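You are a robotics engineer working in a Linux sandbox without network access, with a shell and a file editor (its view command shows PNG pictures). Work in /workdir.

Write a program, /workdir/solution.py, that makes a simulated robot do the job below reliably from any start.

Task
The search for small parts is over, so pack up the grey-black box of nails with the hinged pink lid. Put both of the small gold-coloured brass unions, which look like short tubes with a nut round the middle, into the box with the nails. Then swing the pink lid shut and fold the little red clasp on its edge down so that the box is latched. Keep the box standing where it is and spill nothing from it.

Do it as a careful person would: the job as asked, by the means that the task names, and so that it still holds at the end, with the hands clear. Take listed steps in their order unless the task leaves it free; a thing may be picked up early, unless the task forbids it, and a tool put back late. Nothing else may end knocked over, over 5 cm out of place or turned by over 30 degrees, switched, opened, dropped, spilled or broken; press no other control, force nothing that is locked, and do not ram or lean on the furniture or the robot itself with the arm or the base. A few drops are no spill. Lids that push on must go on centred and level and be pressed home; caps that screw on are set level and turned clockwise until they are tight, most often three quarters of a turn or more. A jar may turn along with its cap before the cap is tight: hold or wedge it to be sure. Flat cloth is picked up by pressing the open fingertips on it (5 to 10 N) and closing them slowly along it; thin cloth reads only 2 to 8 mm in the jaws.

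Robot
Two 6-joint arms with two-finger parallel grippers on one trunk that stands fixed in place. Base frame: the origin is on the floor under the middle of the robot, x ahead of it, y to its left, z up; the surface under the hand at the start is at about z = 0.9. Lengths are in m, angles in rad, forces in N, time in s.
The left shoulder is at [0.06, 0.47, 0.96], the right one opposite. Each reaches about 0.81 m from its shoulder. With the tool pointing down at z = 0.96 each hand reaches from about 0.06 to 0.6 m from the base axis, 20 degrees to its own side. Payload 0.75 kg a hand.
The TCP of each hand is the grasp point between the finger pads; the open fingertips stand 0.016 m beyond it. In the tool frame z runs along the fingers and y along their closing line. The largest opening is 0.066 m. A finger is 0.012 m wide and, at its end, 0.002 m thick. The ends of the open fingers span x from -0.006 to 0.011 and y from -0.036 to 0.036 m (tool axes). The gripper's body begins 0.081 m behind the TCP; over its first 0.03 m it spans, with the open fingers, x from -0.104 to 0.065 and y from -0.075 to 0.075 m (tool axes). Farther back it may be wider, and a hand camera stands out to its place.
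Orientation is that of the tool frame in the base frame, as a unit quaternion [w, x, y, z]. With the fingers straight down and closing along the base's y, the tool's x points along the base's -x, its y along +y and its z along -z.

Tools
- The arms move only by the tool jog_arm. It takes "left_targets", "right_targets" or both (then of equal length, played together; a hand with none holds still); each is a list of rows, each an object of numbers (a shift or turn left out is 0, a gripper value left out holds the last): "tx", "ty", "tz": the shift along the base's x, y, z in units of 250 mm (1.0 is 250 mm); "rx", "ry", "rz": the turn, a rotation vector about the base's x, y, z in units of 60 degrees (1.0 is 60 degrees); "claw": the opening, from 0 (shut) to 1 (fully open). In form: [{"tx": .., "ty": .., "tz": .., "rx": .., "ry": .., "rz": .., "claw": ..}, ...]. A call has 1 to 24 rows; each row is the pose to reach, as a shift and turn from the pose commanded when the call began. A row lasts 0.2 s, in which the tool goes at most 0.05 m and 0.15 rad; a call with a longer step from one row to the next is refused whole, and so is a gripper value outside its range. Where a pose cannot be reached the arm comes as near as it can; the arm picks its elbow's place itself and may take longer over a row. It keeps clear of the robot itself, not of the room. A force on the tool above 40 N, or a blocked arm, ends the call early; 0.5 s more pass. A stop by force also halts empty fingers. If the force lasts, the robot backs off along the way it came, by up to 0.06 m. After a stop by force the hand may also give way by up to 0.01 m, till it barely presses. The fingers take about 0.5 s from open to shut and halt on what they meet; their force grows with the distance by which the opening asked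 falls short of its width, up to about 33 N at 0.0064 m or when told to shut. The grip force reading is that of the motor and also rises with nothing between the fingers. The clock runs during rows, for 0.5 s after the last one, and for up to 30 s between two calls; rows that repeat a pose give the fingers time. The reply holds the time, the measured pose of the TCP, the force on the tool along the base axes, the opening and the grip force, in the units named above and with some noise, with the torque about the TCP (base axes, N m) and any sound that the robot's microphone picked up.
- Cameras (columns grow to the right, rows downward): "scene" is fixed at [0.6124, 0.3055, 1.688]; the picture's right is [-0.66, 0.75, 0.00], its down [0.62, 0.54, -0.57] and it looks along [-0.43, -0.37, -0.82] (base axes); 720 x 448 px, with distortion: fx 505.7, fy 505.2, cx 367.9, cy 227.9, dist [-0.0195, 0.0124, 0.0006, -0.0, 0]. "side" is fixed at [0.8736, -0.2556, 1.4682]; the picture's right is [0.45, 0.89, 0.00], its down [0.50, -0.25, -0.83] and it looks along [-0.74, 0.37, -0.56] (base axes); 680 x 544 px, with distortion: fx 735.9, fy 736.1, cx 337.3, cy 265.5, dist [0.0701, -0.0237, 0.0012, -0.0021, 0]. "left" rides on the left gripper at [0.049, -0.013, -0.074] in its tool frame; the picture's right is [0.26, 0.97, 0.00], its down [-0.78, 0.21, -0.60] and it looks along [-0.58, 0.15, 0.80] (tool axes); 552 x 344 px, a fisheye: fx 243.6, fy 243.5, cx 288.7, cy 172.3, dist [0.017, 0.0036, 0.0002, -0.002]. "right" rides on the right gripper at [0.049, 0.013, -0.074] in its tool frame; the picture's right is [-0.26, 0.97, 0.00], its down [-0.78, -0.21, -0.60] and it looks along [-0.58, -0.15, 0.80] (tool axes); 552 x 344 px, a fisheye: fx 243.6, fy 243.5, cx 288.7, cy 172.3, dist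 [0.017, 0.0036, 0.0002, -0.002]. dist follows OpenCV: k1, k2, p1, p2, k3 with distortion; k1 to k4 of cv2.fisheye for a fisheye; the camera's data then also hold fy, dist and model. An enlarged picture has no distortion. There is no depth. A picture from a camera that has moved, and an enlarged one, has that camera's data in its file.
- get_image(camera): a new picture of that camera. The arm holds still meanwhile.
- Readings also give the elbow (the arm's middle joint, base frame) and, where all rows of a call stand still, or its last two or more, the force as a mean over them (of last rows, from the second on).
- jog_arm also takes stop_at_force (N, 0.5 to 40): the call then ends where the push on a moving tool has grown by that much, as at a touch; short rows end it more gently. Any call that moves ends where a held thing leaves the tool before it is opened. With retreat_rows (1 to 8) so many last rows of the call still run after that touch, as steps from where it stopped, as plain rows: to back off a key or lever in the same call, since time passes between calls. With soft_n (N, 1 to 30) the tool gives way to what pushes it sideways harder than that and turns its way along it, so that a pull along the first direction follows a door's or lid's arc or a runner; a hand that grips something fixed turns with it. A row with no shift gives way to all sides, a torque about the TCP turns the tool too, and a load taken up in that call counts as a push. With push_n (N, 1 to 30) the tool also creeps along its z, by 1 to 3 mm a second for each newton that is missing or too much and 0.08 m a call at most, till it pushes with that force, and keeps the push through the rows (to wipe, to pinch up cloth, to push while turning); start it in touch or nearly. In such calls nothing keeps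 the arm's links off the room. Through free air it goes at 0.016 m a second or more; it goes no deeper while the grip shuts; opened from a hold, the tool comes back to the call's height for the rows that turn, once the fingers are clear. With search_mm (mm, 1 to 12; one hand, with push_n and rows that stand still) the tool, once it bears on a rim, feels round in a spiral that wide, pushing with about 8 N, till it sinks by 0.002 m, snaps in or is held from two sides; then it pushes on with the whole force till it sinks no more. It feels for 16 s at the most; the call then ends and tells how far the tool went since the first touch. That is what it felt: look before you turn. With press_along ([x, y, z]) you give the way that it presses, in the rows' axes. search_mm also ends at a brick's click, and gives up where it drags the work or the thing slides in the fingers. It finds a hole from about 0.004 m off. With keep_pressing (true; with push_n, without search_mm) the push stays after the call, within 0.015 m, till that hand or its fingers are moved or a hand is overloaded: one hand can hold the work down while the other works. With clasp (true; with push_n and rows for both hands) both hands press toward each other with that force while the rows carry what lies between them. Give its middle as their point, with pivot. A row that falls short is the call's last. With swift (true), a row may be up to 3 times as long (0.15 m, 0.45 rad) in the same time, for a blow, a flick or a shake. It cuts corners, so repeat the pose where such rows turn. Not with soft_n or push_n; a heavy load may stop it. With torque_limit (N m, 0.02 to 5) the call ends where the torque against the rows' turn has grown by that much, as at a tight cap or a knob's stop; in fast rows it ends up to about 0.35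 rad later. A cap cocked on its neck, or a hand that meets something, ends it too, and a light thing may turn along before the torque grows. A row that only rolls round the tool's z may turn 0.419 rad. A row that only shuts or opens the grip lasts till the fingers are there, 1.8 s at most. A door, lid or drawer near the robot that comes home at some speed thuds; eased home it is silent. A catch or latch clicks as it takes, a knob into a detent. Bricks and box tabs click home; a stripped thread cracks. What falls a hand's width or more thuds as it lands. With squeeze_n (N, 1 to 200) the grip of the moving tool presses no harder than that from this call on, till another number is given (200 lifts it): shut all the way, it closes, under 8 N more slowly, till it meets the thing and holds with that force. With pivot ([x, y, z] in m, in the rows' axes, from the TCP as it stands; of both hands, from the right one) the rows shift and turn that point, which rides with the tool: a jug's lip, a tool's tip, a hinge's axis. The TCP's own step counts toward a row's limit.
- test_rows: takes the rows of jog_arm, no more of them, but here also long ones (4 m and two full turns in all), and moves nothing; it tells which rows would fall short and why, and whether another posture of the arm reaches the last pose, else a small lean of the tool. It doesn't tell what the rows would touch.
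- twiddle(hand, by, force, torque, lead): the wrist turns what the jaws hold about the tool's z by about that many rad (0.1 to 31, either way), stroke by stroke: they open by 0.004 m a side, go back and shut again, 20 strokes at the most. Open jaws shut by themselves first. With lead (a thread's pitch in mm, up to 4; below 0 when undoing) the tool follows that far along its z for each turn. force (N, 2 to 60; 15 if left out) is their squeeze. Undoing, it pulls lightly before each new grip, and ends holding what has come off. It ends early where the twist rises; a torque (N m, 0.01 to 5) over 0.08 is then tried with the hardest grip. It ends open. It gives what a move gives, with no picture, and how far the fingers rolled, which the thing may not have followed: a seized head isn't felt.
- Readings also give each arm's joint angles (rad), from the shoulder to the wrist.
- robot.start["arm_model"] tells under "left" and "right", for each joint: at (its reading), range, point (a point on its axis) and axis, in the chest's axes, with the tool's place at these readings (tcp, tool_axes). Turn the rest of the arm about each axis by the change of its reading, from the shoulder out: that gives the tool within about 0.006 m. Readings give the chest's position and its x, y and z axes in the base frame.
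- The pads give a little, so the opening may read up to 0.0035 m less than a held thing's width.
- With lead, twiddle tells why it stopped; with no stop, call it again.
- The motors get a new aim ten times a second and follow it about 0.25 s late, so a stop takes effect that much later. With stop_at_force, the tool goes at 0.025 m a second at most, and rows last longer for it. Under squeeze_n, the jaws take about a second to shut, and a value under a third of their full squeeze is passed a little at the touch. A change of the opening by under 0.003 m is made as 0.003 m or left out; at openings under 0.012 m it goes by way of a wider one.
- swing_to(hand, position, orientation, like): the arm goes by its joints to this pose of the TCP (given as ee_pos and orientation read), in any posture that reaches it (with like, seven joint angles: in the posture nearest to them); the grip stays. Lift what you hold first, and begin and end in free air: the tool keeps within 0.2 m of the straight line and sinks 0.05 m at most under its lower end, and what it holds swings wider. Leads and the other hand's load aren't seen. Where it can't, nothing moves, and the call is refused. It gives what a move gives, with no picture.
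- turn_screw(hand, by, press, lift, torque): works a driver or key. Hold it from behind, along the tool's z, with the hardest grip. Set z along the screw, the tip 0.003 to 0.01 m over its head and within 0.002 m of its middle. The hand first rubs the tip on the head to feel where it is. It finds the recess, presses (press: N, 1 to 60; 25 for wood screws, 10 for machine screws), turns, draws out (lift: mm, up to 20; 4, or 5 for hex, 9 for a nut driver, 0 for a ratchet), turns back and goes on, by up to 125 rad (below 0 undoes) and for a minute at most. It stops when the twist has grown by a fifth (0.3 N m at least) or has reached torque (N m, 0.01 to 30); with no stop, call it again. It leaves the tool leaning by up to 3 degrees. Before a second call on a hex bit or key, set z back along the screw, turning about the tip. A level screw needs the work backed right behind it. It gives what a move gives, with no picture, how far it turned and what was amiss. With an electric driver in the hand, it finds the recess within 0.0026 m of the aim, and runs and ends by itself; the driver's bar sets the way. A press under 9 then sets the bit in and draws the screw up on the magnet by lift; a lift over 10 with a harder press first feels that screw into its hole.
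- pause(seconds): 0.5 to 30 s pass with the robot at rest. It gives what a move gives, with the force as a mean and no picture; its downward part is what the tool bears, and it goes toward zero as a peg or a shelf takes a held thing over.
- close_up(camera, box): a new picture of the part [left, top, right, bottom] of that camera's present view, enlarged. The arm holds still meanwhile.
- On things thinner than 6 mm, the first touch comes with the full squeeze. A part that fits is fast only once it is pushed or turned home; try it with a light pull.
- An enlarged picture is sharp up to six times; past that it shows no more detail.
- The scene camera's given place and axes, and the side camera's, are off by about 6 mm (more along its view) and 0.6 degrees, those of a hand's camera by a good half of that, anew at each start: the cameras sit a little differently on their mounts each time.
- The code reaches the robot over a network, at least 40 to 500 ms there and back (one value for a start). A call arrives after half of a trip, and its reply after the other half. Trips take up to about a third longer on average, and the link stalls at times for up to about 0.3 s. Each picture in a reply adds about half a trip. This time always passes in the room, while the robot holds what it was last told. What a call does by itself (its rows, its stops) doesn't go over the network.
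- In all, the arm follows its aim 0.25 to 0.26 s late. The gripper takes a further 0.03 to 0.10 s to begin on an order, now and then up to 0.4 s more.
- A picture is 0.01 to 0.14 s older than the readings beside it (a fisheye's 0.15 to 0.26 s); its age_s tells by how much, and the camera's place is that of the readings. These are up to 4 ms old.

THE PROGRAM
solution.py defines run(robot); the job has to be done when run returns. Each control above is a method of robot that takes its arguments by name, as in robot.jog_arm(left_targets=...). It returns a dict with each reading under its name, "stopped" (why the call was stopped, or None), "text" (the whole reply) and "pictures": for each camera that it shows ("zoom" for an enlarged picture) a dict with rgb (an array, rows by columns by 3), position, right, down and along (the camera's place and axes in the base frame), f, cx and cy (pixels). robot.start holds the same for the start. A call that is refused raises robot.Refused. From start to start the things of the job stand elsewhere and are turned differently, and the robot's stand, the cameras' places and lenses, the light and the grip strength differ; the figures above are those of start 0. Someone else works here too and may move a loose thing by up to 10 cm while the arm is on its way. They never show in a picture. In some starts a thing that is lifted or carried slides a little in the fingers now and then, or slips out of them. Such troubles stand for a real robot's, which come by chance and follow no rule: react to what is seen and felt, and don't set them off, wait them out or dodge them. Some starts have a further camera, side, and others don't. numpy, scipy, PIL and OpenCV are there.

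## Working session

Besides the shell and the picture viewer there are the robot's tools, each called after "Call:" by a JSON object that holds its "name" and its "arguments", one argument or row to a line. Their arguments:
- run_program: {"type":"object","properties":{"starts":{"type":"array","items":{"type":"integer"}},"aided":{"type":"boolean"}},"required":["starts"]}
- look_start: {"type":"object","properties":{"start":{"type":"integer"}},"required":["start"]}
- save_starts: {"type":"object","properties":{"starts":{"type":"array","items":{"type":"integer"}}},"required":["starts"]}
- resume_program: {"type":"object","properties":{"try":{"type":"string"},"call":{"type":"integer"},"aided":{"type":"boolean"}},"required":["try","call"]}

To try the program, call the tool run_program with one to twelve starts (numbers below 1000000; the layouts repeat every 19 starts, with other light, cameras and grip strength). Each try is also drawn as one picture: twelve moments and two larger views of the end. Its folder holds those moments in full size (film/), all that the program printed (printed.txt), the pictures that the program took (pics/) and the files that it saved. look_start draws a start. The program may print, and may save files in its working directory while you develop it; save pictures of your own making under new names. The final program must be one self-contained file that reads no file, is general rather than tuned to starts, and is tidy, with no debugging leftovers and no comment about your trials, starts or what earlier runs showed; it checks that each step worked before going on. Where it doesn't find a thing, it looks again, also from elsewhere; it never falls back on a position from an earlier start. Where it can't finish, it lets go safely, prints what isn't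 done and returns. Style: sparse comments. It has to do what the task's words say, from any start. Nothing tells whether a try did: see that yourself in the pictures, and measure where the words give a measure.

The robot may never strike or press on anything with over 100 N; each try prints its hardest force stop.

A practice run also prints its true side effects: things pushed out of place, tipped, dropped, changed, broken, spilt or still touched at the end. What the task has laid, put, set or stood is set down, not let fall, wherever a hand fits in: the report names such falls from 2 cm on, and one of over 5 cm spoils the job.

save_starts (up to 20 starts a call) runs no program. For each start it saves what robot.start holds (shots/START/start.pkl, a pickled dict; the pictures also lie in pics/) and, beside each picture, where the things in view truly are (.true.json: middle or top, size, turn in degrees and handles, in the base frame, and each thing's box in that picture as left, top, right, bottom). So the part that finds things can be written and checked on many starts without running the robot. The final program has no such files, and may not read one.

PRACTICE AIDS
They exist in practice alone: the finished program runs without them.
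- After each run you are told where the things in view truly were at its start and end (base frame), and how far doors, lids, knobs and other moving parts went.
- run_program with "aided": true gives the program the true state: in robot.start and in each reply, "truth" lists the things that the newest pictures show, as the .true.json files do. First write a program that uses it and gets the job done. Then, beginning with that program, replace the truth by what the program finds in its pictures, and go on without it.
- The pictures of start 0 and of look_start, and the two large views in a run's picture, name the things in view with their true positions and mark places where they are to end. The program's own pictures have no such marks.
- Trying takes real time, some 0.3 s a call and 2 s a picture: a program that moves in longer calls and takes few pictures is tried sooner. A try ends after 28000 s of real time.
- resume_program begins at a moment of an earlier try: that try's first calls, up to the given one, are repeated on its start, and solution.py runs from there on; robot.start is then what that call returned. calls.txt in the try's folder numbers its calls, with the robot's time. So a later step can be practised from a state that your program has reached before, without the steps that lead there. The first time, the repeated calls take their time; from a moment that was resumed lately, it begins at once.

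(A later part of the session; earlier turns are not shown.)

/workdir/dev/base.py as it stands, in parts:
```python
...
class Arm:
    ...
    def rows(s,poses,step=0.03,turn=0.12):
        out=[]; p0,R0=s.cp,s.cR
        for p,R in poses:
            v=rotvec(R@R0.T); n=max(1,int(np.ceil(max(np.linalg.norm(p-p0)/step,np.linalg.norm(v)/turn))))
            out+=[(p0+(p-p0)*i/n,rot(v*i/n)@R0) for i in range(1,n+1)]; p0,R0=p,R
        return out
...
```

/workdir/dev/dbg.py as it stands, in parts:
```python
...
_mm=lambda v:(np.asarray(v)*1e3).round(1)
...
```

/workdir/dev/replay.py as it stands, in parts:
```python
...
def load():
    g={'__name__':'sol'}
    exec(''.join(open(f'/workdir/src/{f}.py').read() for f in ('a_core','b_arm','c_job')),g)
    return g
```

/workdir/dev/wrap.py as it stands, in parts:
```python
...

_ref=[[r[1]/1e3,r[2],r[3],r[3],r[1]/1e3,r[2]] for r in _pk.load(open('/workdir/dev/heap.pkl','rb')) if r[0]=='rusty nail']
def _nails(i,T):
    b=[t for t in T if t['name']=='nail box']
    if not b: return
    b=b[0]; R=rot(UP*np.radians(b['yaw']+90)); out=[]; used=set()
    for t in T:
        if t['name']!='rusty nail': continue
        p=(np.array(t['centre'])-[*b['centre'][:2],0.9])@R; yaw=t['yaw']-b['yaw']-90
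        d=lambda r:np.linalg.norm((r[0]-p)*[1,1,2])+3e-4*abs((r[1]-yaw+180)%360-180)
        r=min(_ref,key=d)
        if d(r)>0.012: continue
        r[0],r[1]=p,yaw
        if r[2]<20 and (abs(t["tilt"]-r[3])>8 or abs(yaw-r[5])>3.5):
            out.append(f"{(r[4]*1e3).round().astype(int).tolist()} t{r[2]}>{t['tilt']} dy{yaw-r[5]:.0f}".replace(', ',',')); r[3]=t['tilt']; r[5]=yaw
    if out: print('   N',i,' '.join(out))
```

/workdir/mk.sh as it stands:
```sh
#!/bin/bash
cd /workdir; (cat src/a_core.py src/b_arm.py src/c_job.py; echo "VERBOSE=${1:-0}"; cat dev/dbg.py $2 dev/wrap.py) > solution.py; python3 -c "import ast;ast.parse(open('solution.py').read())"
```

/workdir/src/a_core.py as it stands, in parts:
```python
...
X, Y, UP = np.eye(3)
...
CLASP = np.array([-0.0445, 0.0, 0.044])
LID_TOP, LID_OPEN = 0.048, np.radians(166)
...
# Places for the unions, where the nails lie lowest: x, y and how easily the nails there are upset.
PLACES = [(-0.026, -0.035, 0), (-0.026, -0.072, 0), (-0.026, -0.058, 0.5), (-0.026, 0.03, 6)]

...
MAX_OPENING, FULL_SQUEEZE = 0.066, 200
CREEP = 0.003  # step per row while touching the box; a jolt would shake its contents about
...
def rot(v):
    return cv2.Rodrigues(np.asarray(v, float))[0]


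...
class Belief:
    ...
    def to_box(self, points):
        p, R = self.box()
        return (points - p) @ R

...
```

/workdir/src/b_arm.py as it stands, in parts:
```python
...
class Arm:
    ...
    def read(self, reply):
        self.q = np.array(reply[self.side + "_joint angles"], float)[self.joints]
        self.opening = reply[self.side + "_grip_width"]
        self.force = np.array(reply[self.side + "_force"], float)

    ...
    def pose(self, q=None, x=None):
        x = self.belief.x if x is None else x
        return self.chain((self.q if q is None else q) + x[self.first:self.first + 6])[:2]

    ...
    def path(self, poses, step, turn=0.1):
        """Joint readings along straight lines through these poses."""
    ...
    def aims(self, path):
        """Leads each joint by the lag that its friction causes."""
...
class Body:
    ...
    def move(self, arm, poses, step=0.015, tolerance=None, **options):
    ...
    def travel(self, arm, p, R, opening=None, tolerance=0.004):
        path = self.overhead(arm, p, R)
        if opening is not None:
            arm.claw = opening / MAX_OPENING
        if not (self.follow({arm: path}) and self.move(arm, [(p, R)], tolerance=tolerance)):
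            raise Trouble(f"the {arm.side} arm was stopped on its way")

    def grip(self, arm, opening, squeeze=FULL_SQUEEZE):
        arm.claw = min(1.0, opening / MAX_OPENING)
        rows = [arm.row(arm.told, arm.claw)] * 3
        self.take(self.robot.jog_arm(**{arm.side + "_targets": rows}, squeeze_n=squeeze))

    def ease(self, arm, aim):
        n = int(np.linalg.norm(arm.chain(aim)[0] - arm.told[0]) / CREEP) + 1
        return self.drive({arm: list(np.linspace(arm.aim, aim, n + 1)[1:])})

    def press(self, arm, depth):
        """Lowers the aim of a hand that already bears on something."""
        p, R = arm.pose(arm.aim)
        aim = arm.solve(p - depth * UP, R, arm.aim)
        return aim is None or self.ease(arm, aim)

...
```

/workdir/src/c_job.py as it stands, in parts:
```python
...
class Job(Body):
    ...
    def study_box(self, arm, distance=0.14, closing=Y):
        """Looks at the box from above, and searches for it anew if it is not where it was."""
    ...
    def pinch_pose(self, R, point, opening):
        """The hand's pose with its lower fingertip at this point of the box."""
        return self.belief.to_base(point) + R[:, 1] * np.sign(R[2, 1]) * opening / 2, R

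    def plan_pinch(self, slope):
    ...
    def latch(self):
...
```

```bash
cd /workdir && cat > dev/pin.py <<'E'
import pickle,sys,numpy as np
for RUN in sys.argv[1:]:
    L=pickle.load(open(f'runs/{RUN}/log.pkl','rb')); print(RUN)
    ic=[i for i,l in enumerate(L) if 'heard: click' in l[2].get('text','')][0]
    b0=None
    for i in range(ic-13,ic+6):
        n,k,r=L[i]; T=r.get('truth',[])
        if n!='jog_arm': continue
        side='left' if 'left_targets' in k else 'right'; rows=k[side+'_targets']
        g=lambda nm:next((t for t in T if t['name']==nm),None)
        b,l,c=g('nail box'),g('nail box lid'),g('nail box clasp')
        if b and b0 is None: b0=np.array(b['centre'])
        mv=(np.array([rows[-1][a] for a in ('tx','ty','tz')])*250).round().astype(int).tolist()
        print(' ',i,side[0],len(rows),str(mv).replace(' ',''),f"cl{rows[-1]['claw']*66:.0f} sq{k.get('squeeze_n')} w{r[side+'_grip_width']*1e3:.1f} g{r[side+'_finger_force']:.0f} Fz{r[side+'_force'][2]:.0f}",b and (str(((np.array(b['centre'])-b0)*1e3).round().astype(int).tolist()).replace(' ',''),b['yaw'],b['tilt']),l and l['now'],c and c['now'],'CLICK'*(i==ic))
E
python3 dev/pin.py 050_start114 050_start124 050_start127 | sed "s/[',()]/ /g; s/  */ /g"
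```

```text
050_start114
 91 r 18 [-6 14 -41] cl56 sqNone w56.1 g0 Fz6 [0 0 0] -92.0 0 -0.0 60.0 
 92 r 3 [0 2 -29] cl56 sqNone w56.1 g0 Fz6 [0 0 0] -92.0 0 -0.0 60.0 
 93 r 4 [-1 0 -21] cl56 sqNone w56.1 g0 Fz7 [0 0 0] -92.0 0 -0.0 60.0 
 94 r 2 [1 -1 -2] cl56 sqNone w56.1 g0 Fz4 [0 0 0] -92.0 0 -0.0 60.0 
 95 r 12 [7 -1 -26] cl56 sqNone w56.1 g1 Fz9 [1 0 0] -92.0 0 -0.0 23.5 
 96 r 5 [0 0 -9] cl56 sqNone w56.4 g2 Fz15 [3 1 0] -91.0 0 -0.0 23.0 
 97 r 2 [0 0 -2] cl56 sqNone w56.7 g2 Fz16 [4 2 0] -91.0 0 -0.0 23.0 
 98 r 3 [0 0 0] cl40 sq7 w55.8 g7 Fz13 [4 2 0] -91.0 0 -0.0 22.8 
 99 r 2 [0 0 -2] cl40 sqNone w55.8 g7 Fz18 [4 2 0] -91.0 0 -0.0 22.7 
 100 r 3 [0 0 0] cl40 sq10 w55.5 g9 Fz18 [5 2 0] -92.0 0 -0.0 22.0 
 101 r 2 [0 0 -2] cl40 sqNone w55.5 g9 Fz20 [5 2 0] -92.0 0 -0.0 21.5 
 102 r 3 [0 0 0] cl40 sq13 w49.0 g12 Fz18 [5 2 0] -91.0 0 -0.0 6.9 
 103 r 2 [0 0 -2] cl40 sqNone w49.0 g12 Fz19 [5 2 0] -91.0 0 -0.0 6.9 
 104 r 3 [0 0 0] cl40 sq17 w46.5 g15 Fz22 [4 2 0] -91.0 0 -0.0 -0.0 CLICK
 105 r 3 [0 0 0] cl40 sq1 w47.7 g4 Fz21 [4 2 0] -91.0 0 -0.0 -0.0 
 106 r 16 [6 3 42] cl48 sqNone w48.0 g0 Fz-1 [4 2 0] -91.0 0 -0.0 -0.0 
 107 r 3 [0 0 0] cl56 sq200 w56.1 g0 Fz-5 [4 2 0] -91.0 0 -0.0 -0.0 
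 108 r 7 [-26 -1 40] cl56 sqNone w56.1 g0 Fz-9 [4 2 0] -91.0 0 -0.0 -0.0 
 109 r 17 [14 -20 74] cl66 sqNone w66.0 g0 Fz-9 [4 2 0] -91.0 0 -0.0 -0.0 
050_start124
 91 r 16 [-5 1 -43] cl56 sqNone w55.7 g0 Fz5 [0 0 0] -92.0 0 -0.0 60.0 
 92 r 3 [2 4 -48] cl56 sqNone w55.7 g0 Fz6 [0 0 0] -92.0 0 -0.0 60.0 
 93 r 4 [0 2 -20] cl56 sqNone w55.7 g0 Fz6 [0 0 0] -92.0 0 -0.0 60.0 
 94 r 12 [10 -3 -27] cl56 sqNone w55.7 g0 Fz9 [1 0 0] -92.0 0 -0.0 21.8 
 95 r 4 [0 0 -9] cl56 sqNone w56.0 g2 Fz18 [4 2 0] -91.0 0 -0.0 21.2 
 96 r 2 [0 0 -2] cl56 sqNone w56.3 g2 Fz19 [4 2 0] -91.0 0 -0.0 21.2 
 97 r 3 [0 0 0] cl40 sq7 w51.0 g4 Fz16 [4 2 0] -91.0 0 -0.0 9.9 
 98 r 2 [0 0 -2] cl40 sqNone w51.0 g4 Fz19 [4 2 0] -91.0 0 -0.0 9.9 
 99 r 3 [0 0 0] cl40 sq10 w49.6 g8 Fz18 [4 2 0] -91.0 0 -0.0 7.7 
 100 r 2 [0 0 -2] cl40 sqNone w49.6 g8 Fz21 [4 2 0] -91.0 0 -0.0 7.3 
 101 r 3 [0 0 0] cl40 sq13 w49.3 g12 Fz19 [4 2 0] -91.0 0 -0.0 6.6 
 102 r 2 [0 0 -2] cl40 sqNone w49.3 g12 Fz21 [4 2 0] -91.0 0 -0.0 6.5 
 103 r 3 [0 0 0] cl40 sq17 w46.7 g15 Fz18 [4 2 0] -91.0 0 -0.0 -0.0 CLICK
 104 r 3 [0 0 0] cl40 sq1 w47.8 g4 Fz17 [4 2 0] -91.0 0 -0.0 -0.0 
 105 r 16 [5 4 42] cl48 sqNone w46.7 g0 Fz-6 [4 1 0] -92.0 0 -0.0 -0.0 
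 106 r 3 [0 0 0] cl56 sq200 w55.7 g0 Fz-3 [4 1 0] -92.0 0 -0.0 -0.0 
 107 r 7 [-26 -1 40] cl56 sqNone w55.7 g0 Fz-9 [4 1 0] -92.0 0 -0.0 -0.0 
 108 r 15 [15 -3 56] cl66 sqNone w65.5 g0 Fz-8 [4 1 0] -92.0 0 -0.0 -0.0 
050_start127
 98 r 16 [13 55 -23] cl56 sqNone w55.4 g0 Fz-8 [0 0 0] -92.0 0 -0.0 59.9 
 99 r 3 [0 2 -31] cl56 sqNone w55.4 g0 Fz6 [0 0 0] -92.0 0 -0.0 59.9 
 100 r 4 [1 -2 -20] cl56 sqNone w55.4 g0 Fz7 [0 0 0] -92.0 0 -0.0 59.9 
 101 r 12 [8 -2 -27] cl56 sqNone w55.8 g1 Fz9 [0 0 0] -92.0 0 -0.0 19.4 
 102 r 4 [0 0 -9] cl56 sqNone w56.4 g2 Fz16 [3 1 0] -92.0 0 -0.0 18.9 
 103 r 2 [0 0 -2] cl56 sqNone w56.4 g2 Fz18 [4 2 0] -91.0 0 -0.0 18.9 
 104 r 3 [0 0 0] cl40 sq7 w52.0 g6 Fz14 [4 2 0] -91.0 0 -0.0 9.6 
 105 r 2 [0 0 -2] cl40 sqNone w52.0 g6 Fz16 [4 2 0] -91.0 0 -0.0 9.6 
 106 r 3 [0 0 0] cl40 sq10 w51.3 g9 Fz17 [4 2 0] -91.0 0 -0.0 8.6 
 107 r 2 [0 0 -2] cl40 sqNone w51.3 g9 Fz21 [4 2 0] -91.0 0 -0.0 8.5 
 108 r 3 [0 0 0] cl40 sq13 w51.0 g11 Fz22 [4 2 0] -91.0 0 -0.0 7.6 
 109 r 2 [0 0 -2] cl40 sqNone w50.7 g11 Fz24 [4 2 0] -91.0 0 -0.0 7.3 
 110 r 3 [0 0 0] cl40 sq17 w47.9 g16 Fz24 [4 2 0] -91.0 0 -0.0 -0.0 CLICK
 111 r 3 [0 0 0] cl40 sq1 w51.3 g3 Fz16 [4 2 0] -91.0 0 -0.0 -0.0 
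 112 r 16 [4 2 42] cl51 sqNone w51.0 g0 Fz-2 [3 1 0] -92.0 0 -0.0 -0.0 
 113 r 3 [0 0 0] cl56 sq200 w56.1 g0 Fz1 [3 1 0] -92.0 0 -0.0 -0.0 
 114 r 7 [-26 -1 40] cl56 sqNone w56.1 g0 Fz-9 [3 1 0] -92.0 0 -0.0 -0.0 
 115 r 17 [-1 -59 35] cl66 sqNone w66.0 g0 Fz3 [3 1 0] -92.0 0 -0.0 -0.0 
```

```bash
cd /workdir && ls runs/050_start114 runs/050_start124 runs/050_start130 | grep state; python3 - <<'E'
s=open('dev/wrap.py').read()
s=s.replace("d=lambda r:np.linalg.norm((r[0]-p)*[1,1,2])+3e-4*abs((r[1]-yaw+180)%360-180)","d=lambda r:np.linalg.norm((r[0]-p)*[1,1,2])+3e-4*abs((r[1]-yaw+180)%360-180)+abs(r[6]-t['size'][0])*9")
s=s.replace("r[1]/1e3,r[2]] for r in","r[1]/1e3,r[2],r[4][0]] for r in")
s=s.replace("        if d(r)>0.012: continue\n","        if d(r)>0.012 or p[2]<0.0072: continue\n")
s=s.replace('''(abs(t["tilt"]-r[3])>8 or abs(yaw-r[5])>3.5)''','''(abs(t["tilt"]-r[3])>8 or abs(yaw-r[5])>4.5)''').replace("if r[2]<20 and","if r[2]<16 and")
open('dev/wrap.py','w').write(s)
E
cat > dev/o_rel.py <<'E'
import os
STATE=open('/workdir/dev/STATE').read().strip()
MODE=open('/workdir/dev/MODE').read().strip()
def stage(job):
    job.latch()
    raise SystemExit
def stage(job):
    plan=job.plan_pinch(np.radians(26)); job.study_box(plan[0],0.12); job.pinch_clasp(*plan)
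def pinch_clasp(self, arm, R):
    opening, self.heard = 0.056, ""
    points = [CLASP + rot(Y * angle) @ [-0.003, 0, -0.018] for angle in np.radians([85, 60, 42, 25])]
    points.append([-0.055, 0, LID_TOP - opening * abs(R[2, 1])])
    arc = [self.pinch_pose(R, point, opening) for point in points]
    self.travel(arm, arc[0][0] + 0.025 * UP, R, opening)
    going = (self.move(arm, [(arc[0][0] + 0.005 * UP, R)], 0.008, 0.002)
             and self.move(arm, arc, CREEP, free=False) and self.press(arm, 0.009))
    for squeeze in (7, 10, 13, 17, 22, 27, 33):
        if going and "click" not in self.heard:
            going = np.linalg.norm(arm.force) > 30 or self.press(arm, 0.002)
            self.grip(arm, 0.04, squeeze)
    self.grip(arm, arm.claw * MAX_OPENING, 1)
    arm.claw = arm.opening / MAX_OPENING
    p, R = arm.pose()
    def say():
        q,Q=arm.pose(); u=Q[:,1]*np.sign(Q[2,1])*arm.opening/2
        print(len(self.robot.log)-1,'C',_mm(self.belief.to_box(q-u)),'T',_mm(self.belief.to_box(q+u)),'F',arm.force,'w',arm.opening)
    say()
    goal=arm.aims(arm.path([(p + 0.003 * UP, R)], 1))[-1]
    if MODE=='split':
        for a in np.linspace(arm.aim,goal,8)[1:]: self.ease(arm,a); say()
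    self.grip(arm, opening); say()
    self.move(arm, [(p - 0.05 * R[:, 2], R)], 0.008)
Job.pinch_clasp=pinch_clasp
E
echo /workdir/runs/050_start124/$(ls runs/050_start124 | grep state_latch) > dev/STATE; echo split > dev/MODE; cat dev/STATE; ./mk.sh -1 dev/o_rel.py
```

```text
state_latch_86.pkl
state_shut_lid_70.pkl
state_latch_86.pkl
state_shut_lid_71.pkl
state_latch_84.pkl
state_shut_lid_68.pkl
/workdir/runs/050_start124/state_latch_86.pkl
```

Call:
{"name": "resume_program", "arguments": {
  "try": "runs/050_start124",
  "call": 86,
  "aided": true
}}

```text
start 124: the program ran to its end; ended at 259 s after 27 calls; force stops 0; side effects: none; picture: runs/051_start124/film.png
truly, at the start (base frame, m): brass union middle [0.556, 0.176, 0.906], turned 77.0 degrees; nail box middle [0.409, -0.08, 0.917], turned -90.0 degrees; brass union middle [0.463, -0.251, 0.906], turned 51.0 degrees; nail box lid middle [0.504, -0.08, 0.935], turned to 166.0 degrees (shut 0.0, open 166.0); nail box clasp middle [0.557, -0.08, 0.953], turned to 60.0 degrees (shut 0.0, open 60.0); rusty nail middle [0.382, -0.143, 0.906], turned -87.0 degrees; rusty nail middle [0.393, -0.146, 0.91], turned -120.0 degrees; rusty nail middle [0.391, -0.144, 0.906], turned 91.0 degrees; rusty nail middle [0.387, -0.129, 0.91], turned -128.0 degrees; rusty nail middle [0.407, -0.145, 0.913], turned 116.0 degrees; rusty nail middle [0.405, -0.136, 0.909], turned 67.0 degrees; rusty nail middle [0.397, -0.136, 0.906], turned -82.0 degrees; rusty nail middle [0.402, -0.14, 0.906], turned -84.0 degrees; rusty nail middle [0.414, -0.142, 0.913], turned -69.0 degrees; rusty nail middle [0.411, -0.141, 0.91], turned -104.0 degrees; rusty nail middle [0.425, -0.145, 0.912],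 turned 96.0 degrees
truly, at the end (base frame, m): brass union middle [0.395, -0.119, 0.915], turned 178.0 degrees; nail box middle [0.412, -0.081, 0.917], turned -91.0 degrees; brass union middle [0.385, -0.154, 0.915], turned 7.0 degrees; nail box lid middle [0.413, -0.081, 0.946], turned to -0.0 degrees (shut 0.0, open 166.0); nail box clasp middle [0.366, -0.08, 0.933], turned to -0.0 degrees (shut 0.0, open 60.0); rusty nail middle [0.382, -0.084, 0.906], turned 88.0 degrees; rusty nail middle [0.397, -0.084, 0.911], turned 102.0 degrees; rusty nail middle [0.395, -0.078, 0.908], turned 81.0 degrees; rusty nail middle [0.407, -0.084, 0.912], turned -80.0 degrees; rusty nail middle [0.409, -0.072, 0.914], turned -112.0 degrees; rusty nail middle [0.398, -0.086, 0.907], turned 83.0 degrees; blue plastic disc middle [0.417, -0.061, 0.914], turned -83.0 degrees; rusty nail middle [0.417, -0.073, 0.912], turned 115.0 degrees; rusty nail middle [0.397, -0.025, 0.917], turned -130.0 degrees; rusty nail middle [0.414, -0.085, 0.909], turned 75.0 degrees; rusty nail middle [0.393, -0.131, 0.91], turned -142.0 degrees
truly, parts that move: nail box lid turns from 0 (shut) to 166 (open) degrees: 166 at the start, -0 to 166 on the way, -0 at the end; nail box clasp turns from 0 (shut) to 60 (open) degrees: 60 at the start, -0 to 60 on the way, -0 at the end; vice jaw slides from 0 (shut) to 80 (open) mm: 0 at the start, 0 to 0 on the way, 0 at the end; vice screw bar turns from 0 (shut) to 200 (open) degrees: 0 at the start, 0 to 0 on the way, 0 at the end
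   N 97 [21,-2,16] t12>13 dy-7
   >> 103 ['heard: click']
104 C [-43.6   1.5  26.5] T [-1.7  1.3 49.2] F [-2.8 -4.8 15.7] w 0.0476
   N 105 [-19,3,10] t12>26 dy17
105 C [-49.5   1.8  21.6] T [ 2.   1.6 49. ] F [ 2.5  4.6 15.4] w 0.0583
106 C [-50.5   2.4  21.5] T [ 1.3  2.2 49. ] F [ 3.6  6.9 12.6] w 0.0586
   N 107 [-5,-3,12] t4>2 dy5
107 C [-50.3   2.4  21.6] T [ 1.2  2.2 49. ] F [-1.8 -4.5  1.7] w 0.0583
108 C [-50.1   0.6  21.4] T [ 1.2  0.5 48.5] F [1.9 5.  2.1] w 0.058
109 C [-48.2   1.1  23.3] T [-0.3  0.9 48.7] F [ 4.   6.9 -0.5] w 0.0542
110 C [-44.5   1.5  27.7] T [-2.8  1.4 50. ] F [ 1.9  1.  -5.5] w 0.0473
111 C [-44.8   1.1  29. ] T [-3.4  0.9 51.1] F [ 3.1  6.3 -3.4] w 0.047
112 C [-48.5   1.7  27.5] T [ 0.8  1.4 53.9] F [ 4.2  8.5 -2.9] w 0.056
```

```bash
cd /workdir && python3 - <<'E'
s=open('dev/o_rel.py').read()
s=s.replace("""    self.grip(arm, arm.claw * MAX_OPENING, 1)
    arm.claw = arm.opening / MAX_OPENING
""","""    self.grip(arm, arm.opening - 0.003, 3)
""")
open('dev/o_rel.py','w').write(s)
E
./mk.sh -1 dev/o_rel.py
```

```text
(no output)
```

Call:
{"name": "resume_program", "arguments": {
  "try": "runs/050_start124",
  "call": 86,
  "aided": true
}}

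```text
start 124: the program ran to its end; ended at 258 s after 27 calls; force stops 0; side effects: none; picture: runs/052_start124/film.png
truly, at the start (base frame, m): brass union middle [0.556, 0.176, 0.906], turned 77.0 degrees; nail box middle [0.409, -0.08, 0.917], turned -90.0 degrees; brass union middle [0.463, -0.251, 0.906], turned 51.0 degrees; nail box lid middle [0.504, -0.08, 0.935], turned to 166.0 degrees (shut 0.0, open 166.0); nail box clasp middle [0.557, -0.08, 0.953], turned to 60.0 degrees (shut 0.0, open 60.0); rusty nail middle [0.382, -0.143, 0.906], turned -87.0 degrees; rusty nail middle [0.393, -0.146, 0.91], turned -120.0 degrees; rusty nail middle [0.391, -0.144, 0.906], turned 91.0 degrees; rusty nail middle [0.387, -0.129, 0.91], turned -128.0 degrees; rusty nail middle [0.407, -0.145, 0.913], turned 116.0 degrees; rusty nail middle [0.405, -0.136, 0.909], turned 67.0 degrees; rusty nail middle [0.397, -0.136, 0.906], turned -82.0 degrees; rusty nail middle [0.402, -0.14, 0.906], turned -84.0 degrees; rusty nail middle [0.414, -0.142, 0.913], turned -69.0 degrees; rusty nail middle [0.411, -0.141, 0.91], turned -104.0 degrees; rusty nail middle [0.425, -0.145, 0.912], turned 96.0 degrees
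truly, at the end (base frame, m): nail box middle [0.414, -0.082, 0.917], turned -92.0 degrees; nail box lid middle [0.415, -0.082, 0.946], turned to -0.0 degrees (shut 0.0, open 166.0); nail box clasp middle [0.367, -0.08, 0.933], turned to -0.0 degrees (shut 0.0, open 60.0); teal wash tub middle [0.67, 0.0, 0.935], turned -90.0 degrees; counting scale tare button middle [0.634, -0.255, 0.919], slid to -0.0 (shut 0.0, open 0.002); counting scale middle [0.72, -0.2, 0.909], turned -90.0 degrees
truly, parts that move: nail box lid turns from 0 (shut) to 166 (open) degrees: 166 at the start, -0 to 166 on the way, -0 at the end; nail box clasp turns from 0 (shut) to 60 (open) degrees: 60 at the start, -0 to 60 on the way, -0 at the end; vice jaw slides from 0 (shut) to 80 (open) mm: 0 at the start, 0 to 0 on the way, 0 at the end; vice screw bar turns from 0 (shut) to 200 (open) degrees: 0 at the start, 0 to 0 on the way, 0 at the end; counting scale tare button slides from 0 (shut) to 2 (open) mm: -0 at the start, -0 to -0 on the way, -0 at the end
   >> 103 ['heard: click']
104 C [-44.1   1.6  26.1] T [-2.7  1.6 48.4] F [ 6.   9.9 22.6] w 0.047
105 C [-44.1   1.6  26.1] T [-2.7  1.6 48.4] F [ 2.9  3.4 16.6] w 0.047
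106 C [-44.2   1.2  26.1] T [-2.8  1.2 48.3] F [ 2.   1.3 10.9] w 0.047
107 C [-45.1   1.   26.2] T [-3.6  0.9 48.3] F [ -4.7 -10.5   1. ] w 0.047
108 C [-44.8   1.   26.9] T [-3.5  1.  48.9] F [1.3 3.  4.2] w 0.0467
109 C [-45.    0.8  27.8] T [-4.1  0.8 49.5] F [ 0.  -2.2 -3.9] w 0.0464
110 C [-44.    1.4  29.7] T [-6.6  1.5 49.6] F [ 1.4  3.6 -2.6] w 0.0423
111 C [-43.6   1.6  30.7] T [-6.6  1.5 50.4] F [ 1.4  2.  -7.1] w 0.042
112 C [-48.8   1.9  29.3] T [ 0.5  1.8 55.9] F [ 2.5  1.3 -6.2] w 0.056
```

```bash
cd /workdir && python3 - <<'E'
s=open('src/c_job.py').read()
s=s.replace("""        self.grip(arm, arm.claw * MAX_OPENING, 1)
        arm.claw = arm.opening / MAX_OPENING
""","""        # A slack grip would be wedged open with a jolt while the hand still presses down.
        self.grip(arm, arm.opening - 0.002, 3)
""")
open('src/c_job.py','w').write(s)
s=open('src/a_core.py').read()
s=s.replace("PLACES = [(-0.026, -0.035, 0), (-0.026, -0.072, 0), (-0.026, -0.058, 0.5), (-0.026, 0.03, 6)]","PLACES = [(-0.026, -0.035, 0), (-0.026, -0.072, -2), (-0.026, -0.058, 3), (-0.026, 0.03, 6)]")
open('src/a_core.py','w').write(s)
E
./mk.sh -1
```

```text
(no output)
```

Call:
{"name": "run_program", "arguments": {
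  "starts": [114,124,130,122,126,129],
  "aided": true
}}

```text
start 114: the program ran to its end; ended at 275 s after 134 calls; force stops 0; side effects: none; picture: runs/053_start114/film.png
truly, at the start (base frame, m): brass union middle [0.422, 0.201, 0.906], turned 118.0 degrees; nail box middle [0.359, -0.03, 0.917], turned -90.0 degrees; brass union middle [0.323, -0.183, 0.906], turned 96.0 degrees; nail box lid middle [0.454, -0.03, 0.935], turned to 166.0 degrees (shut 0.0, open 166.0); nail box clasp middle [0.507, -0.03, 0.953], turned to 60.0 degrees (shut 0.0, open 60.0); rusty nail middle [0.339, 0.034, 0.914], turned -65.0 degrees; rusty nail middle [0.343, 0.025, 0.917], turned -128.0 degrees; rusty nail middle [0.359, 0.033, 0.916], turned 45.0 degrees; rusty nail middle [0.328, 0.032, 0.906], turned -88.0 degrees; rusty nail middle [0.338, 0.03, 0.909], turned -124.0 degrees; rusty nail middle [0.352, 0.029, 0.913], turned 120.0 degrees; rusty nail middle [0.349, 0.029, 0.91], turned 67.0 degrees; rusty nail middle [0.339, 0.03, 0.906], turned 93.0 degrees; rusty nail middle [0.366, 0.027, 0.913], turned -77.0 degrees; rusty nail middle [0.348, 0.027, 0.906], turned -85.0 degrees; rusty nail middle [0.358, 0.029, 0.909], turned -106.0 degrees
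truly, at the end (base frame, m): brass union middle [0.336, -0.102, 0.914], turned -176.0 degrees; nail box middle [0.363, -0.031, 0.917], turned -91.0 degrees; brass union middle [0.337, -0.067, 0.914], turned 7.0 degrees; nail box lid middle [0.364, -0.031, 0.946], turned to -0.0 degrees (shut 0.0, open 166.0); nail box clasp middle [0.316, -0.031, 0.933], turned to -0.0 degrees (shut 0.0, open 60.0); vice jaw middle [0.234, -0.65, 0.97], slid to 0.0 (shut 0.0, open 0.08); vice screw bar middle [0.16, -0.65, 0.946], turned to 0.0 degrees (shut 0.0, open 200.0); rusty nail middle [0.36, -0.097, 0.912], turned 115.0 degrees; rusty nail middle [0.349, -0.097, 0.91], turned -114.0 degrees; rusty nail middle [0.345, -0.095, 0.906], turned 90.0 degrees; rusty nail middle [0.338, -0.096, 0.906], turned -86.0 degrees; rusty nail middle [0.378, -0.097, 0.912], turned 96.0 degrees; rusty nail middle [0.367, -0.093, 0.912], turned -69.0 degrees; rusty nail middle [0.387, -0.099, 0.912], turned -126.0 degrees; rusty nail middle [0.364, -0.093, 0.909], turned -106.0 degrees; rusty nail middle [0.358, -0.087, 0.909], turned 67.0 degrees
truly, parts that move: nail box lid turns from 0 (shut) to 166 (open) degrees: 166 at the start, -0 to 166 on the way, -0 at the end; nail box clasp turns from 0 (shut) to 60 (open) degrees: 60 at the start, -0 to 60 on the way, -0 at the end; vice jaw slides from 0 (shut) to 80 (open) mm: 0 at the start, 0 to 0 on the way, 0 at the end; vice screw bar turns from 0 (shut) to 200 (open) degrees: 0 at the start, 0 to 0 on the way, 0 at the end
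[32] let_go r w0.0 at [ -37.7 -153.3   -4.6] tilt 0 [([63, 231, 6], 118), ([-70, -200, 6], 92)] -> [([63, 231, 6], 118), ([-70, -200, 6], 92)]
[35] count_inside []
[60] let_go l w0.013 at [-22.1 -73.   16.8] tilt 25 [([-24, -70, 25], 179), ([-70, -200, 6], 92)] -> [([-25, -71, 14], 5), ([-69, -200, 6], 92)]
[63] count_inside [array([-24.5, -64.7,  18. ])]
[86] let_go r w0.013 at [-21.2 -35.   13.9] tilt 0 [([-25, -71, 14], 5), ([-19, -34, 22], 12)] -> [([-25, -71, 14], 5), ([-24, -37, 14], 8)]
[89] count_inside [array([-27.2, -37.1,  18. ]), array([-30.8, -69.8,  18. ])]
   >> 101 ['heard: thud']
   LOOK FAILED l False [(66, 68, 0.2), (104, 135, 2.0)] box [358.9 -32.9 900.2] -0.7
   N 124 [-5,-3,12] t4>2 dy5
   >> 126 ['heard: click']
   N 128 [-19,3,10] t12>18 dy5
[133] clasp_angle 1
Both unions are in the box, and the box is shut and latched.

start 124: the program ran to its end; ended at 260 s after 111 calls; force stops 0; side effects: none; picture: runs/053_start124/film.png
truly, at the start (base frame, m): brass union middle [0.556, 0.176, 0.906], turned 77.0 degrees; nail box middle [0.409, -0.08, 0.917], turned -90.0 degrees; brass union middle [0.463, -0.251, 0.906], turned 51.0 degrees; nail box lid middle [0.504, -0.08, 0.935], turned to 166.0 degrees (shut 0.0, open 166.0); nail box clasp middle [0.557, -0.08, 0.953], turned to 60.0 degrees (shut 0.0, open 60.0); rusty nail middle [0.382, -0.143, 0.906], turned -87.0 degrees; rusty nail middle [0.393, -0.146, 0.91], turned -120.0 degrees; rusty nail middle [0.391, -0.144, 0.906], turned 91.0 degrees; rusty nail middle [0.387, -0.129, 0.91], turned -128.0 degrees; rusty nail middle [0.407, -0.145, 0.913], turned 116.0 degrees; rusty nail middle [0.405, -0.136, 0.909], turned 67.0 degrees; rusty nail middle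 [0.397, -0.136, 0.906], turned -82.0 degrees; rusty nail middle [0.402, -0.14, 0.906], turned -84.0 degrees; rusty nail middle [0.414, -0.142, 0.913], turned -69.0 degrees; rusty nail middle [0.411, -0.141, 0.91], turned -104.0 degrees; rusty nail middle [0.425, -0.145, 0.912], turned 96.0 degrees
truly, at the end (base frame, m): brass union middle [0.39, -0.116, 0.915], turned 160.0 degrees; nail box middle [0.414, -0.081, 0.917], turned -91.0 degrees; brass union middle [0.386, -0.153, 0.915], turned 1.0 degrees; nail box lid middle [0.415, -0.081, 0.946], turned to -0.0 degrees (shut 0.0, open 166.0); nail box clasp middle [0.367, -0.08, 0.933], turned to -0.0 degrees (shut 0.0, open 60.0); vice jaw middle [0.285, -0.7, 0.97], slid to 0.0 (shut 0.0, open 0.08); rusty nail middle [0.397, -0.146, 0.91], turned -118.0 degrees; rusty nail middle [0.395, -0.144, 0.906], turned 90.0 degrees; rusty nail middle [0.411, -0.146, 0.912], turned 115.0 degrees; rusty nail middle [0.386, -0.143, 0.906], turned -88.0 degrees; vice screw bar middle [0.21, -0.7, 0.946], turned to 0.0 degrees (shut 0.0, open 200.0); rusty nail middle [0.428, -0.147, 0.912], turned 97.0 degrees; rusty nail middle [0.409, -0.137, 0.909], turned 69.0 degrees; rusty nail middle [0.416, -0.14, 0.912], turned -71.0 degrees; rusty nail middle [0.414, -0.142, 0.909], turned -108.0 degrees; rusty nail middle [0.401, -0.137, 0.906], turned -83.0 degrees
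truly, parts that move: nail box lid turns from 0 (shut) to 166 (open) degrees: 166 at the start, -0 to 166 on the way, -0 at the end; nail box clasp turns from 0 (shut) to 60 (open) degrees: 60 at the start, -0 to 60 on the way, -0 at the end; vice jaw slides from 0 (shut) to 80 (open) mm: 0 at the start, 0 to 0 on the way, 0 at the end; vice screw bar turns from 0 (shut) to 200 (open) degrees: 0 at the start, 0 to 0 on the way, 0 at the end
[40] let_go r w0.0128 at [-25.2 -72.4  11.6] tilt 0 [([147, 256, 6], 77), ([-23, -74, 17], 179)] -> [([147, 256, 6], 77), ([-26, -72, 15], 1)]
[43] count_inside [array([-25.4, -72. ,  18. ])]
[66] let_go l w0.0125 at [-19.4 -37.4  16.7] tilt 35 [([-13, -38, 20], 156), ([-26, -72, 15], 2)] -> [([-22, -36, 15], 162), ([-25, -72, 15], 2)]
[69] count_inside [array([-24. , -31.4,  18. ]), array([-23.7, -67.6,  18. ])]
   >> 81 ['heard: thud']
   N 88 [-17,-3,13] t6>2 dy5
   N 103 [21,-2,16] t12>13 dy-7
   >> 103 ['heard: click']
   N 105 [-19,3,10] t12>11 dy5
[110] clasp_angle 1
Both unions are in the box, and the box is shut and latched.

start 130: the program ran to its end; ended at 277 s after 121 calls; force stops 0; side effects: none; picture: runs/053_start130/film.png
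truly, at the start (base frame, m): brass union middle [0.445, 0.083, 0.906], turned -167.0 degrees; nail box middle [0.408, -0.08, 0.917], turned -90.0 degrees; brass union middle [0.453, -0.233, 0.906], turned -126.0 degrees; nail box lid middle [0.504, -0.08, 0.935], turned to 166.0 degrees (shut 0.0, open 166.0); nail box clasp middle [0.557, -0.08, 0.953], turned to 60.0 degrees (shut 0.0, open 60.0); rusty nail middle [0.382, -0.143, 0.906], turned -87.0 degrees; rusty nail middle [0.393, -0.146, 0.91], turned -120.0 degrees; rusty nail middle [0.391, -0.144, 0.906], turned 91.0 degrees; rusty nail middle [0.389, -0.016, 0.914], turned -65.0 degrees; rusty nail middle [0.387, -0.129, 0.91], turned -128.0 degrees; rusty nail middle [0.407, -0.145, 0.913], turned 116.0 degrees; rusty nail middle [0.378, -0.018, 0.906], turned -88.0 degrees; rusty nail middle [0.393, -0.025, 0.917], turned -128.0 degrees; rusty nail middle [0.397, -0.136, 0.906], turned -82.0 degrees; rusty nail middle [0.405, -0.136, 0.909], turned 67.0 degrees; rusty nail middle [0.388, -0.02, 0.909], turned -124.0 degrees
truly, at the end (base frame, m): brass union middle [0.392, -0.117, 0.915], turned -16.0 degrees; nail box middle [0.412, -0.082, 0.917], turned -91.0 degrees; brass union middle [0.384, -0.155, 0.915], turned -178.0 degrees; nail box lid middle [0.413, -0.082, 0.946], turned to -0.0 degrees (shut 0.0, open 166.0); nail box clasp middle [0.366, -0.081, 0.933], turned to -0.0 degrees (shut 0.0, open 60.0); vice jaw middle [0.284, -0.7, 0.97], slid to 0.0 (shut 0.0, open 0.08); rusty nail middle [0.384, -0.148, 0.906], turned -87.0 degrees; rusty nail middle [0.395, -0.147, 0.909], turned -120.0 degrees; rusty nail middle [0.394, -0.145, 0.906], turned 90.0 degrees; rusty nail middle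 [0.41, -0.148, 0.912], turned 115.0 degrees; vice screw bar middle [0.21, -0.7, 0.946], turned to 0.0 degrees (shut 0.0, open 200.0); rusty nail middle [0.427, -0.148, 0.912], turned 96.0 degrees; rusty nail middle [0.416, -0.143, 0.912], turned -69.0 degrees; rusty nail middle [0.414, -0.144, 0.906], turned 93.0 degrees; rusty nail middle [0.404, -0.142, 0.906], turned -86.0 degrees; rusty nail middle [0.408, -0.138, 0.909], turned 68.0 degrees
truly, parts that move: nail box lid turns from 0 (shut) to 166 (open) degrees: 166 at the start, -0 to 166 on the way, -0 at the end; nail box clasp turns from 0 (shut) to 60 (open) degrees: 60 at the start, -0 to 60 on the way, -0 at the end; vice jaw slides from 0 (shut) to 80 (open) mm: 0 at the start, 0 to 0 on the way, 0 at the end; vice screw bar turns from 0 (shut) to 200 (open) degrees: 0 at the start, 0 to 0 on the way, 0 at the end
[40] let_go l w0.013 at [-18.  -38.5  23.4] tilt 35 [([-19, -36, 28], 178), ([45, -153, 6], 54)] -> [([-19, -36, 15], 163), ([45, -153, 6], 54)]
[43] count_inside [array([-24.2, -30.9,  18. ])]
[70] let_go r w0.013 at [-24.1 -72.7  12.5] tilt 0 [([-19, -36, 15], 163), ([-20, -75, 18], 178)] -> [([-19, -36, 15], 163), ([-25, -73, 16], 1)]
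[73] count_inside [array([-24.4, -72.8,  18. ]), array([-21.4, -34.8,  18. ])]
   >> 87 ['heard: thud']
   LOOK FAILED l False [(67, 68, 0.2), (102, 131, 1.8)] box [410.5 -79.9 899.4] 0.4
   LOOK FAILED r False [(65, 68, 0.2), (100, 147, 1.3)] box [406.9 -83.  899.4] -1.0
   >> 113 ['heard: click']
   N 115 [-19,3,10] t12>17 dy5
[120] clasp_angle 7
Both unions are in the box, and the box is shut and latched.

start 122: the program ran to its end; ended at 255 s after 121 calls; force stops 0; side effects: none; picture: runs/053_start122/film.png
truly, at the start (base frame, m): brass union middle [0.295, 0.067, 0.906], turned 93.0 degrees; nail box middle [0.359, -0.08, 0.917], turned -90.0 degrees; brass union middle [0.367, -0.244, 0.906], turned 104.0 degrees; nail box lid middle [0.454, -0.08, 0.935], turned to 166.0 degrees (shut 0.0, open 166.0); nail box clasp middle [0.507, -0.08, 0.953], turned to 60.0 degrees (shut 0.0, open 60.0); rusty nail middle [0.343, -0.146, 0.91], turned -120.0 degrees; rusty nail middle [0.357, -0.145, 0.913], turned 116.0 degrees; rusty nail middle [0.332, -0.143, 0.906], turned -87.0 degrees; rusty nail middle [0.337, -0.129, 0.91], turned -128.0 degrees; rusty nail middle [0.341, -0.144, 0.906], turned 91.0 degrees; rusty nail middle [0.364, -0.142, 0.913], turned -69.0 degrees; rusty nail middle [0.355, -0.136, 0.909], turned 67.0 degrees; rusty nail middle [0.361, -0.141, 0.91], turned -104.0 degrees; rusty nail middle [0.347, -0.136, 0.906], turned -82.0 degrees; rusty nail middle [0.352, -0.14, 0.906], turned -84.0 degrees; rusty nail middle [0.375, -0.145, 0.912], turned 96.0 degrees
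truly, at the end (base frame, m): brass union middle [0.331, -0.155, 0.912], turned 76.0 degrees; nail box middle [0.363, -0.081, 0.917], turned -92.0 degrees; brass union middle [0.336, -0.116, 0.913], turned -13.0 degrees; nail box lid middle [0.364, -0.081, 0.946], turned to -0.0 degrees (shut 0.0, open 166.0); nail box clasp middle [0.317, -0.079, 0.933], turned to -0.0 degrees (shut 0.0, open 60.0); vice jaw middle [0.235, -0.7, 0.97], slid to 0.0 (shut 0.0, open 0.08); rusty nail middle [0.359, -0.15, 0.912], turned 121.0 degrees; rusty nail middle [0.347, -0.145, 0.91], turned -118.0 degrees; rusty nail middle [0.345, -0.144, 0.906], turned 90.0 degrees; rusty nail middle [0.338, -0.145, 0.906], turned -84.0 degrees; rusty nail middle [0.378, -0.147, 0.912], turned 95.0 degrees; rusty nail middle [0.367, -0.142, 0.912], turned -69.0 degrees; rusty nail middle [0.365, -0.143, 0.906], turned 93.0 degrees; rusty nail middle [0.387, -0.148, 0.912], turned -127.0 degrees; rusty nail middle [0.358, -0.137, 0.909], turned 69.0 degrees; rusty nail middle [0.363, -0.142, 0.909], turned -107.0 degrees
truly, parts that move: nail box lid turns from 0 (shut) to 166 (open) degrees: 166 at the start, -0 to 166 on the way, -0 at the end; nail box clasp turns from 0 (shut) to 60 (open) degrees: 60 at the start, -0 to 60 on the way, -0 at the end; vice jaw slides from 0 (shut) to 80 (open) mm: 0 at the start, 0 to 0 on the way, 0 at the end
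[45] let_go l w0.0228 at [-21.7 -74.9  22.4] tilt 40 [([-21, -74, 25], 61), ([8, -164, 6], 104)] -> [([-30, -73, 13], 75), ([8, -164, 6], 104)]
[48] count_inside [array([-30.8, -68.1,  18. ])]
[70] let_go r w0.0129 at [-21.7 -35.6  13. ] tilt 0 [([-30, -74, 13], 73), ([-21, -37, 19], 6)] -> [([-29, -75, 12], 72), ([-24, -37, 13], 170)]
[73] count_inside [array([-31.3, -70.9,  18. ]), array([-25.3, -34.7,  18. ])]
   N 74 [-1,-65,13] t4>2 dy7
   >> 91 ['heard: thud']
   N 109 [-5,-3,12] t4>3 dy5 [-9,-2,9] t3>2 dy5
   >> 113 ['heard: click']
   N 114 [-19,3,10] t12>17 dy5
[120] clasp_angle 0
Both unions are in the box, and the box is shut and latched.

start 126: the program ran to its end; ended at 231 s after 111 calls; force stops 0; side effects: none; picture: runs/053_start126/film.png
truly, at the start (base frame, m): brass union middle [0.276, 0.006, 0.906], turned 150.0 degrees; nail box middle [0.358, -0.08, 0.917], turned -90.0 degrees; brass union middle [0.407, -0.321, 0.906], turned 112.0 degrees; nail box lid middle [0.454, -0.08, 0.935], turned to 166.0 degrees (shut 0.0, open 166.0); nail box clasp middle [0.507, -0.08, 0.953], turned to 60.0 degrees (shut 0.0, open 60.0); rusty nail middle [0.339, -0.016, 0.914], turned -65.0 degrees; rusty nail middle [0.343, -0.025, 0.917], turned -128.0 degrees; rusty nail middle [0.359, -0.017, 0.916], turned 45.0 degrees; rusty nail middle [0.328, -0.018, 0.906], turned -88.0 degrees; rusty nail middle [0.338, -0.02, 0.909], turned -124.0 degrees; rusty nail middle [0.352, -0.021, 0.913], turned 120.0 degrees; rusty nail middle [0.349, -0.021, 0.91], turned 67.0 degrees; rusty nail middle [0.339, -0.02, 0.906], turned 93.0 degrees; rusty nail middle [0.366, -0.023, 0.913], turned -77.0 degrees; rusty nail middle [0.348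, -0.023, 0.906], turned -85.0 degrees; rusty nail middle [0.358, -0.021, 0.909], turned -106.0 degrees
truly, at the end (base frame, m): brass union middle [0.338, -0.155, 0.917], turned 156.0 degrees; nail box middle [0.362, -0.081, 0.917], turned -91.0 degrees; brass union middle [0.335, -0.117, 0.913], turned -4.0 degrees; nail box lid middle [0.363, -0.081, 0.946], turned to -0.0 degrees (shut 0.0, open 166.0); nail box clasp middle [0.315, -0.081, 0.933], turned to -0.0 degrees (shut 0.0, open 60.0); rusty nail middle [0.36, -0.151, 0.912], turned 121.0 degrees; rusty nail middle [0.344, -0.146, 0.909], turned -122.0 degrees; rusty nail middle [0.377, -0.147, 0.912], turned 96.0 degrees; rusty nail middle [0.366, -0.143, 0.912], turned -68.0 degrees; vice jaw middle [0.234, -0.7, 0.97], slid to 0.0 (shut 0.0, open 0.08); rusty nail middle [0.364, -0.143, 0.906], turned 94.0 degrees; rusty nail middle [0.357, -0.137, 0.909], turned 69.0 degrees; rusty nail middle [0.362, -0.142, 0.909], turned -106.0 degrees; rusty nail middle [0.354, -0.142, 0.906], turned -85.0 degrees; rusty nail middle [0.387, -0.149, 0.912], turned -124.0 degrees; rusty nail middle [0.35, -0.137, 0.906], turned -83.0 degrees
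truly, parts that move: nail box lid turns from 0 (shut) to 166 (open) degrees: 166 at the start, -0 to 166 on the way, -0 at the end; nail box clasp turns from 0 (shut) to 60 (open) degrees: 60 at the start, -0 to 60 on the way, -0 at the end; vice jaw slides from 0 (shut) to 80 (open) mm: 0 at the start, 0 to 0 on the way, 0 at the end; counting scale tare button slides from 0 (shut) to 2 (open) mm: -0 at the start, -0 to -0 on the way, -0 at the end
   N 41 [-1,-65,13] t4>3 dy5
[42] let_go l w0.0129 at [-18.2 -73.5  20.8] tilt 40 [([-16, -71, 27], 159), ([49, -241, 6], 112)] -> [([-21, -74, 17], 157), ([49, -241, 6], 112)]
[45] count_inside [array([-22.6, -72.5,  18. ])]
[68] let_go r w0.0129 at [-21.5 -35.3  13.1] tilt 0 [([-21, -74, 17], 157), ([-20, -36, 20], 7)] -> [([-21, -75, 17], 157), ([-26, -36, 13], 177)]
[71] count_inside [array([-22.9, -74.6,  18. ]), array([-29.6, -35.3,  18. ])]
   >> 83 ['heard: thud']
   >> 103 ['heard: click']
   N 105 [-5,-3,12] t4>2 dy5
   N 106 [-19,3,10] t12>17 dy5
[110] clasp_angle 1
Both unions are in the box, and the box is shut and latched.

start 129: the program ran to its end; ended at 243 s after 122 calls; force stops 0; side effects: none; picture: runs/053_start129/film.png
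truly, at the start (base frame, m): brass union middle [0.487, 0.133, 0.906], turned -164.0 degrees; nail box middle [0.359, -0.03, 0.917], turned -90.0 degrees; brass union middle [0.506, -0.137, 0.906], turned 111.0 degrees; nail box lid middle [0.454, -0.03, 0.935], turned to 166.0 degrees (shut 0.0, open 166.0); nail box clasp middle [0.507, -0.03, 0.953], turned to 60.0 degrees (shut 0.0, open 60.0); rusty nail middle [0.339, 0.034, 0.914], turned -65.0 degrees; rusty nail middle [0.343, 0.025, 0.917], turned -128.0 degrees; rusty nail middle [0.359, 0.033, 0.916], turned 45.0 degrees; rusty nail middle [0.338, 0.03, 0.909], turned -124.0 degrees; rusty nail middle [0.328, 0.032, 0.906], turned -88.0 degrees; rusty nail middle [0.352, 0.029, 0.913], turned 120.0 degrees; rusty nail middle [0.349, 0.029, 0.91], turned 67.0 degrees; rusty nail middle [0.339, 0.03, 0.906], turned 93.0 degrees; rusty nail middle [0.366, 0.027, 0.913], turned -77.0 degrees; rusty nail middle [0.348, 0.027, 0.906], turned -85.0 degrees; rusty nail middle [0.358, 0.029, 0.909], turned -106.0 degrees
truly, at the end (base frame, m): brass union middle [0.335, -0.102, 0.915], turned -176.0 degrees; nail box middle [0.362, -0.031, 0.917], turned -91.0 degrees; brass union middle [0.347, -0.066, 0.916], turned 15.0 degrees; nail box lid middle [0.363, -0.031, 0.946], turned to -0.0 degrees (shut 0.0, open 166.0); nail box clasp middle [0.316, -0.03, 0.933], turned to -0.0 degrees (shut 0.0, open 60.0); vice jaw middle [0.234, -0.65, 0.97], slid to 0.0 (shut 0.0, open 0.08); vice screw bar middle [0.16, -0.65, 0.946], turned to 0.0 degrees (shut 0.0, open 200.0); rusty nail middle [0.36, -0.098, 0.912], turned 116.0 degrees; rusty nail middle [0.344, -0.094, 0.906], turned 91.0 degrees; rusty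 nail middle [0.377, -0.097, 0.912], turned 96.0 degrees; rusty nail middle [0.335, -0.094, 0.906], turned -87.0 degrees; rusty nail middle [0.367, -0.093, 0.912], turned -69.0 degrees; rusty nail middle [0.358, -0.089, 0.909], turned 68.0 degrees; rusty nail middle [0.387, -0.098, 0.912], turned -127.0 degrees; rusty nail middle [0.364, -0.093, 0.909], turned -107.0 degrees; rusty nail middle [0.385, -0.093, 0.91], turned -117.0 degrees
truly, parts that move: nail box lid turns from 0 (shut) to 166 (open) degrees: 166 at the start, -0 to 166 on the way, -0 at the end; nail box clasp turns from 0 (shut) to 60 (open) degrees: 60 at the start, -0 to 60 on the way, -0 at the end; vice jaw slides from 0 (shut) to 80 (open) mm: 0 at the start, 0 to 0 on the way, 0 at the end; vice screw bar turns from 0 (shut) to 200 (open) degrees: 0 at the start, 0 to 0 on the way, 0 at the end; counting scale tare button slides from 0 (shut) to 2 (open) mm: -0 at the start, -0 to -0 on the way, -0 at the end
[43] let_go l w0.0131 at [-21.8 -74.3  19.5] tilt 25 [([-22, -71, 26], 174), ([147, -107, 6], 111)] -> [([-25, -72, 16], 177), ([148, -107, 6], 111)]
[46] count_inside [array([-25. , -66.3,  18. ])]
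[76] let_go r w0.0116 at [-22.9 -35.3  17.5] tilt 0 [([-25, -71, 15], 6), ([-13, -35, 16], 12)] -> [([-25, -71, 15], 6), ([-14, -35, 16], 14)]
[79] count_inside [array([-18.1, -35.4,  18. ]), array([-23.2, -72.3,  18. ])]
   >> 92 ['heard: thud']
   N 99 [7,6,15] t13>34 dy4
   N 100 [21,-2,16] t12>58 dy-4
   >> 114 ['heard: click']
[121] clasp_angle 2
Both unions are in the box, and the box is shut and latched.
```

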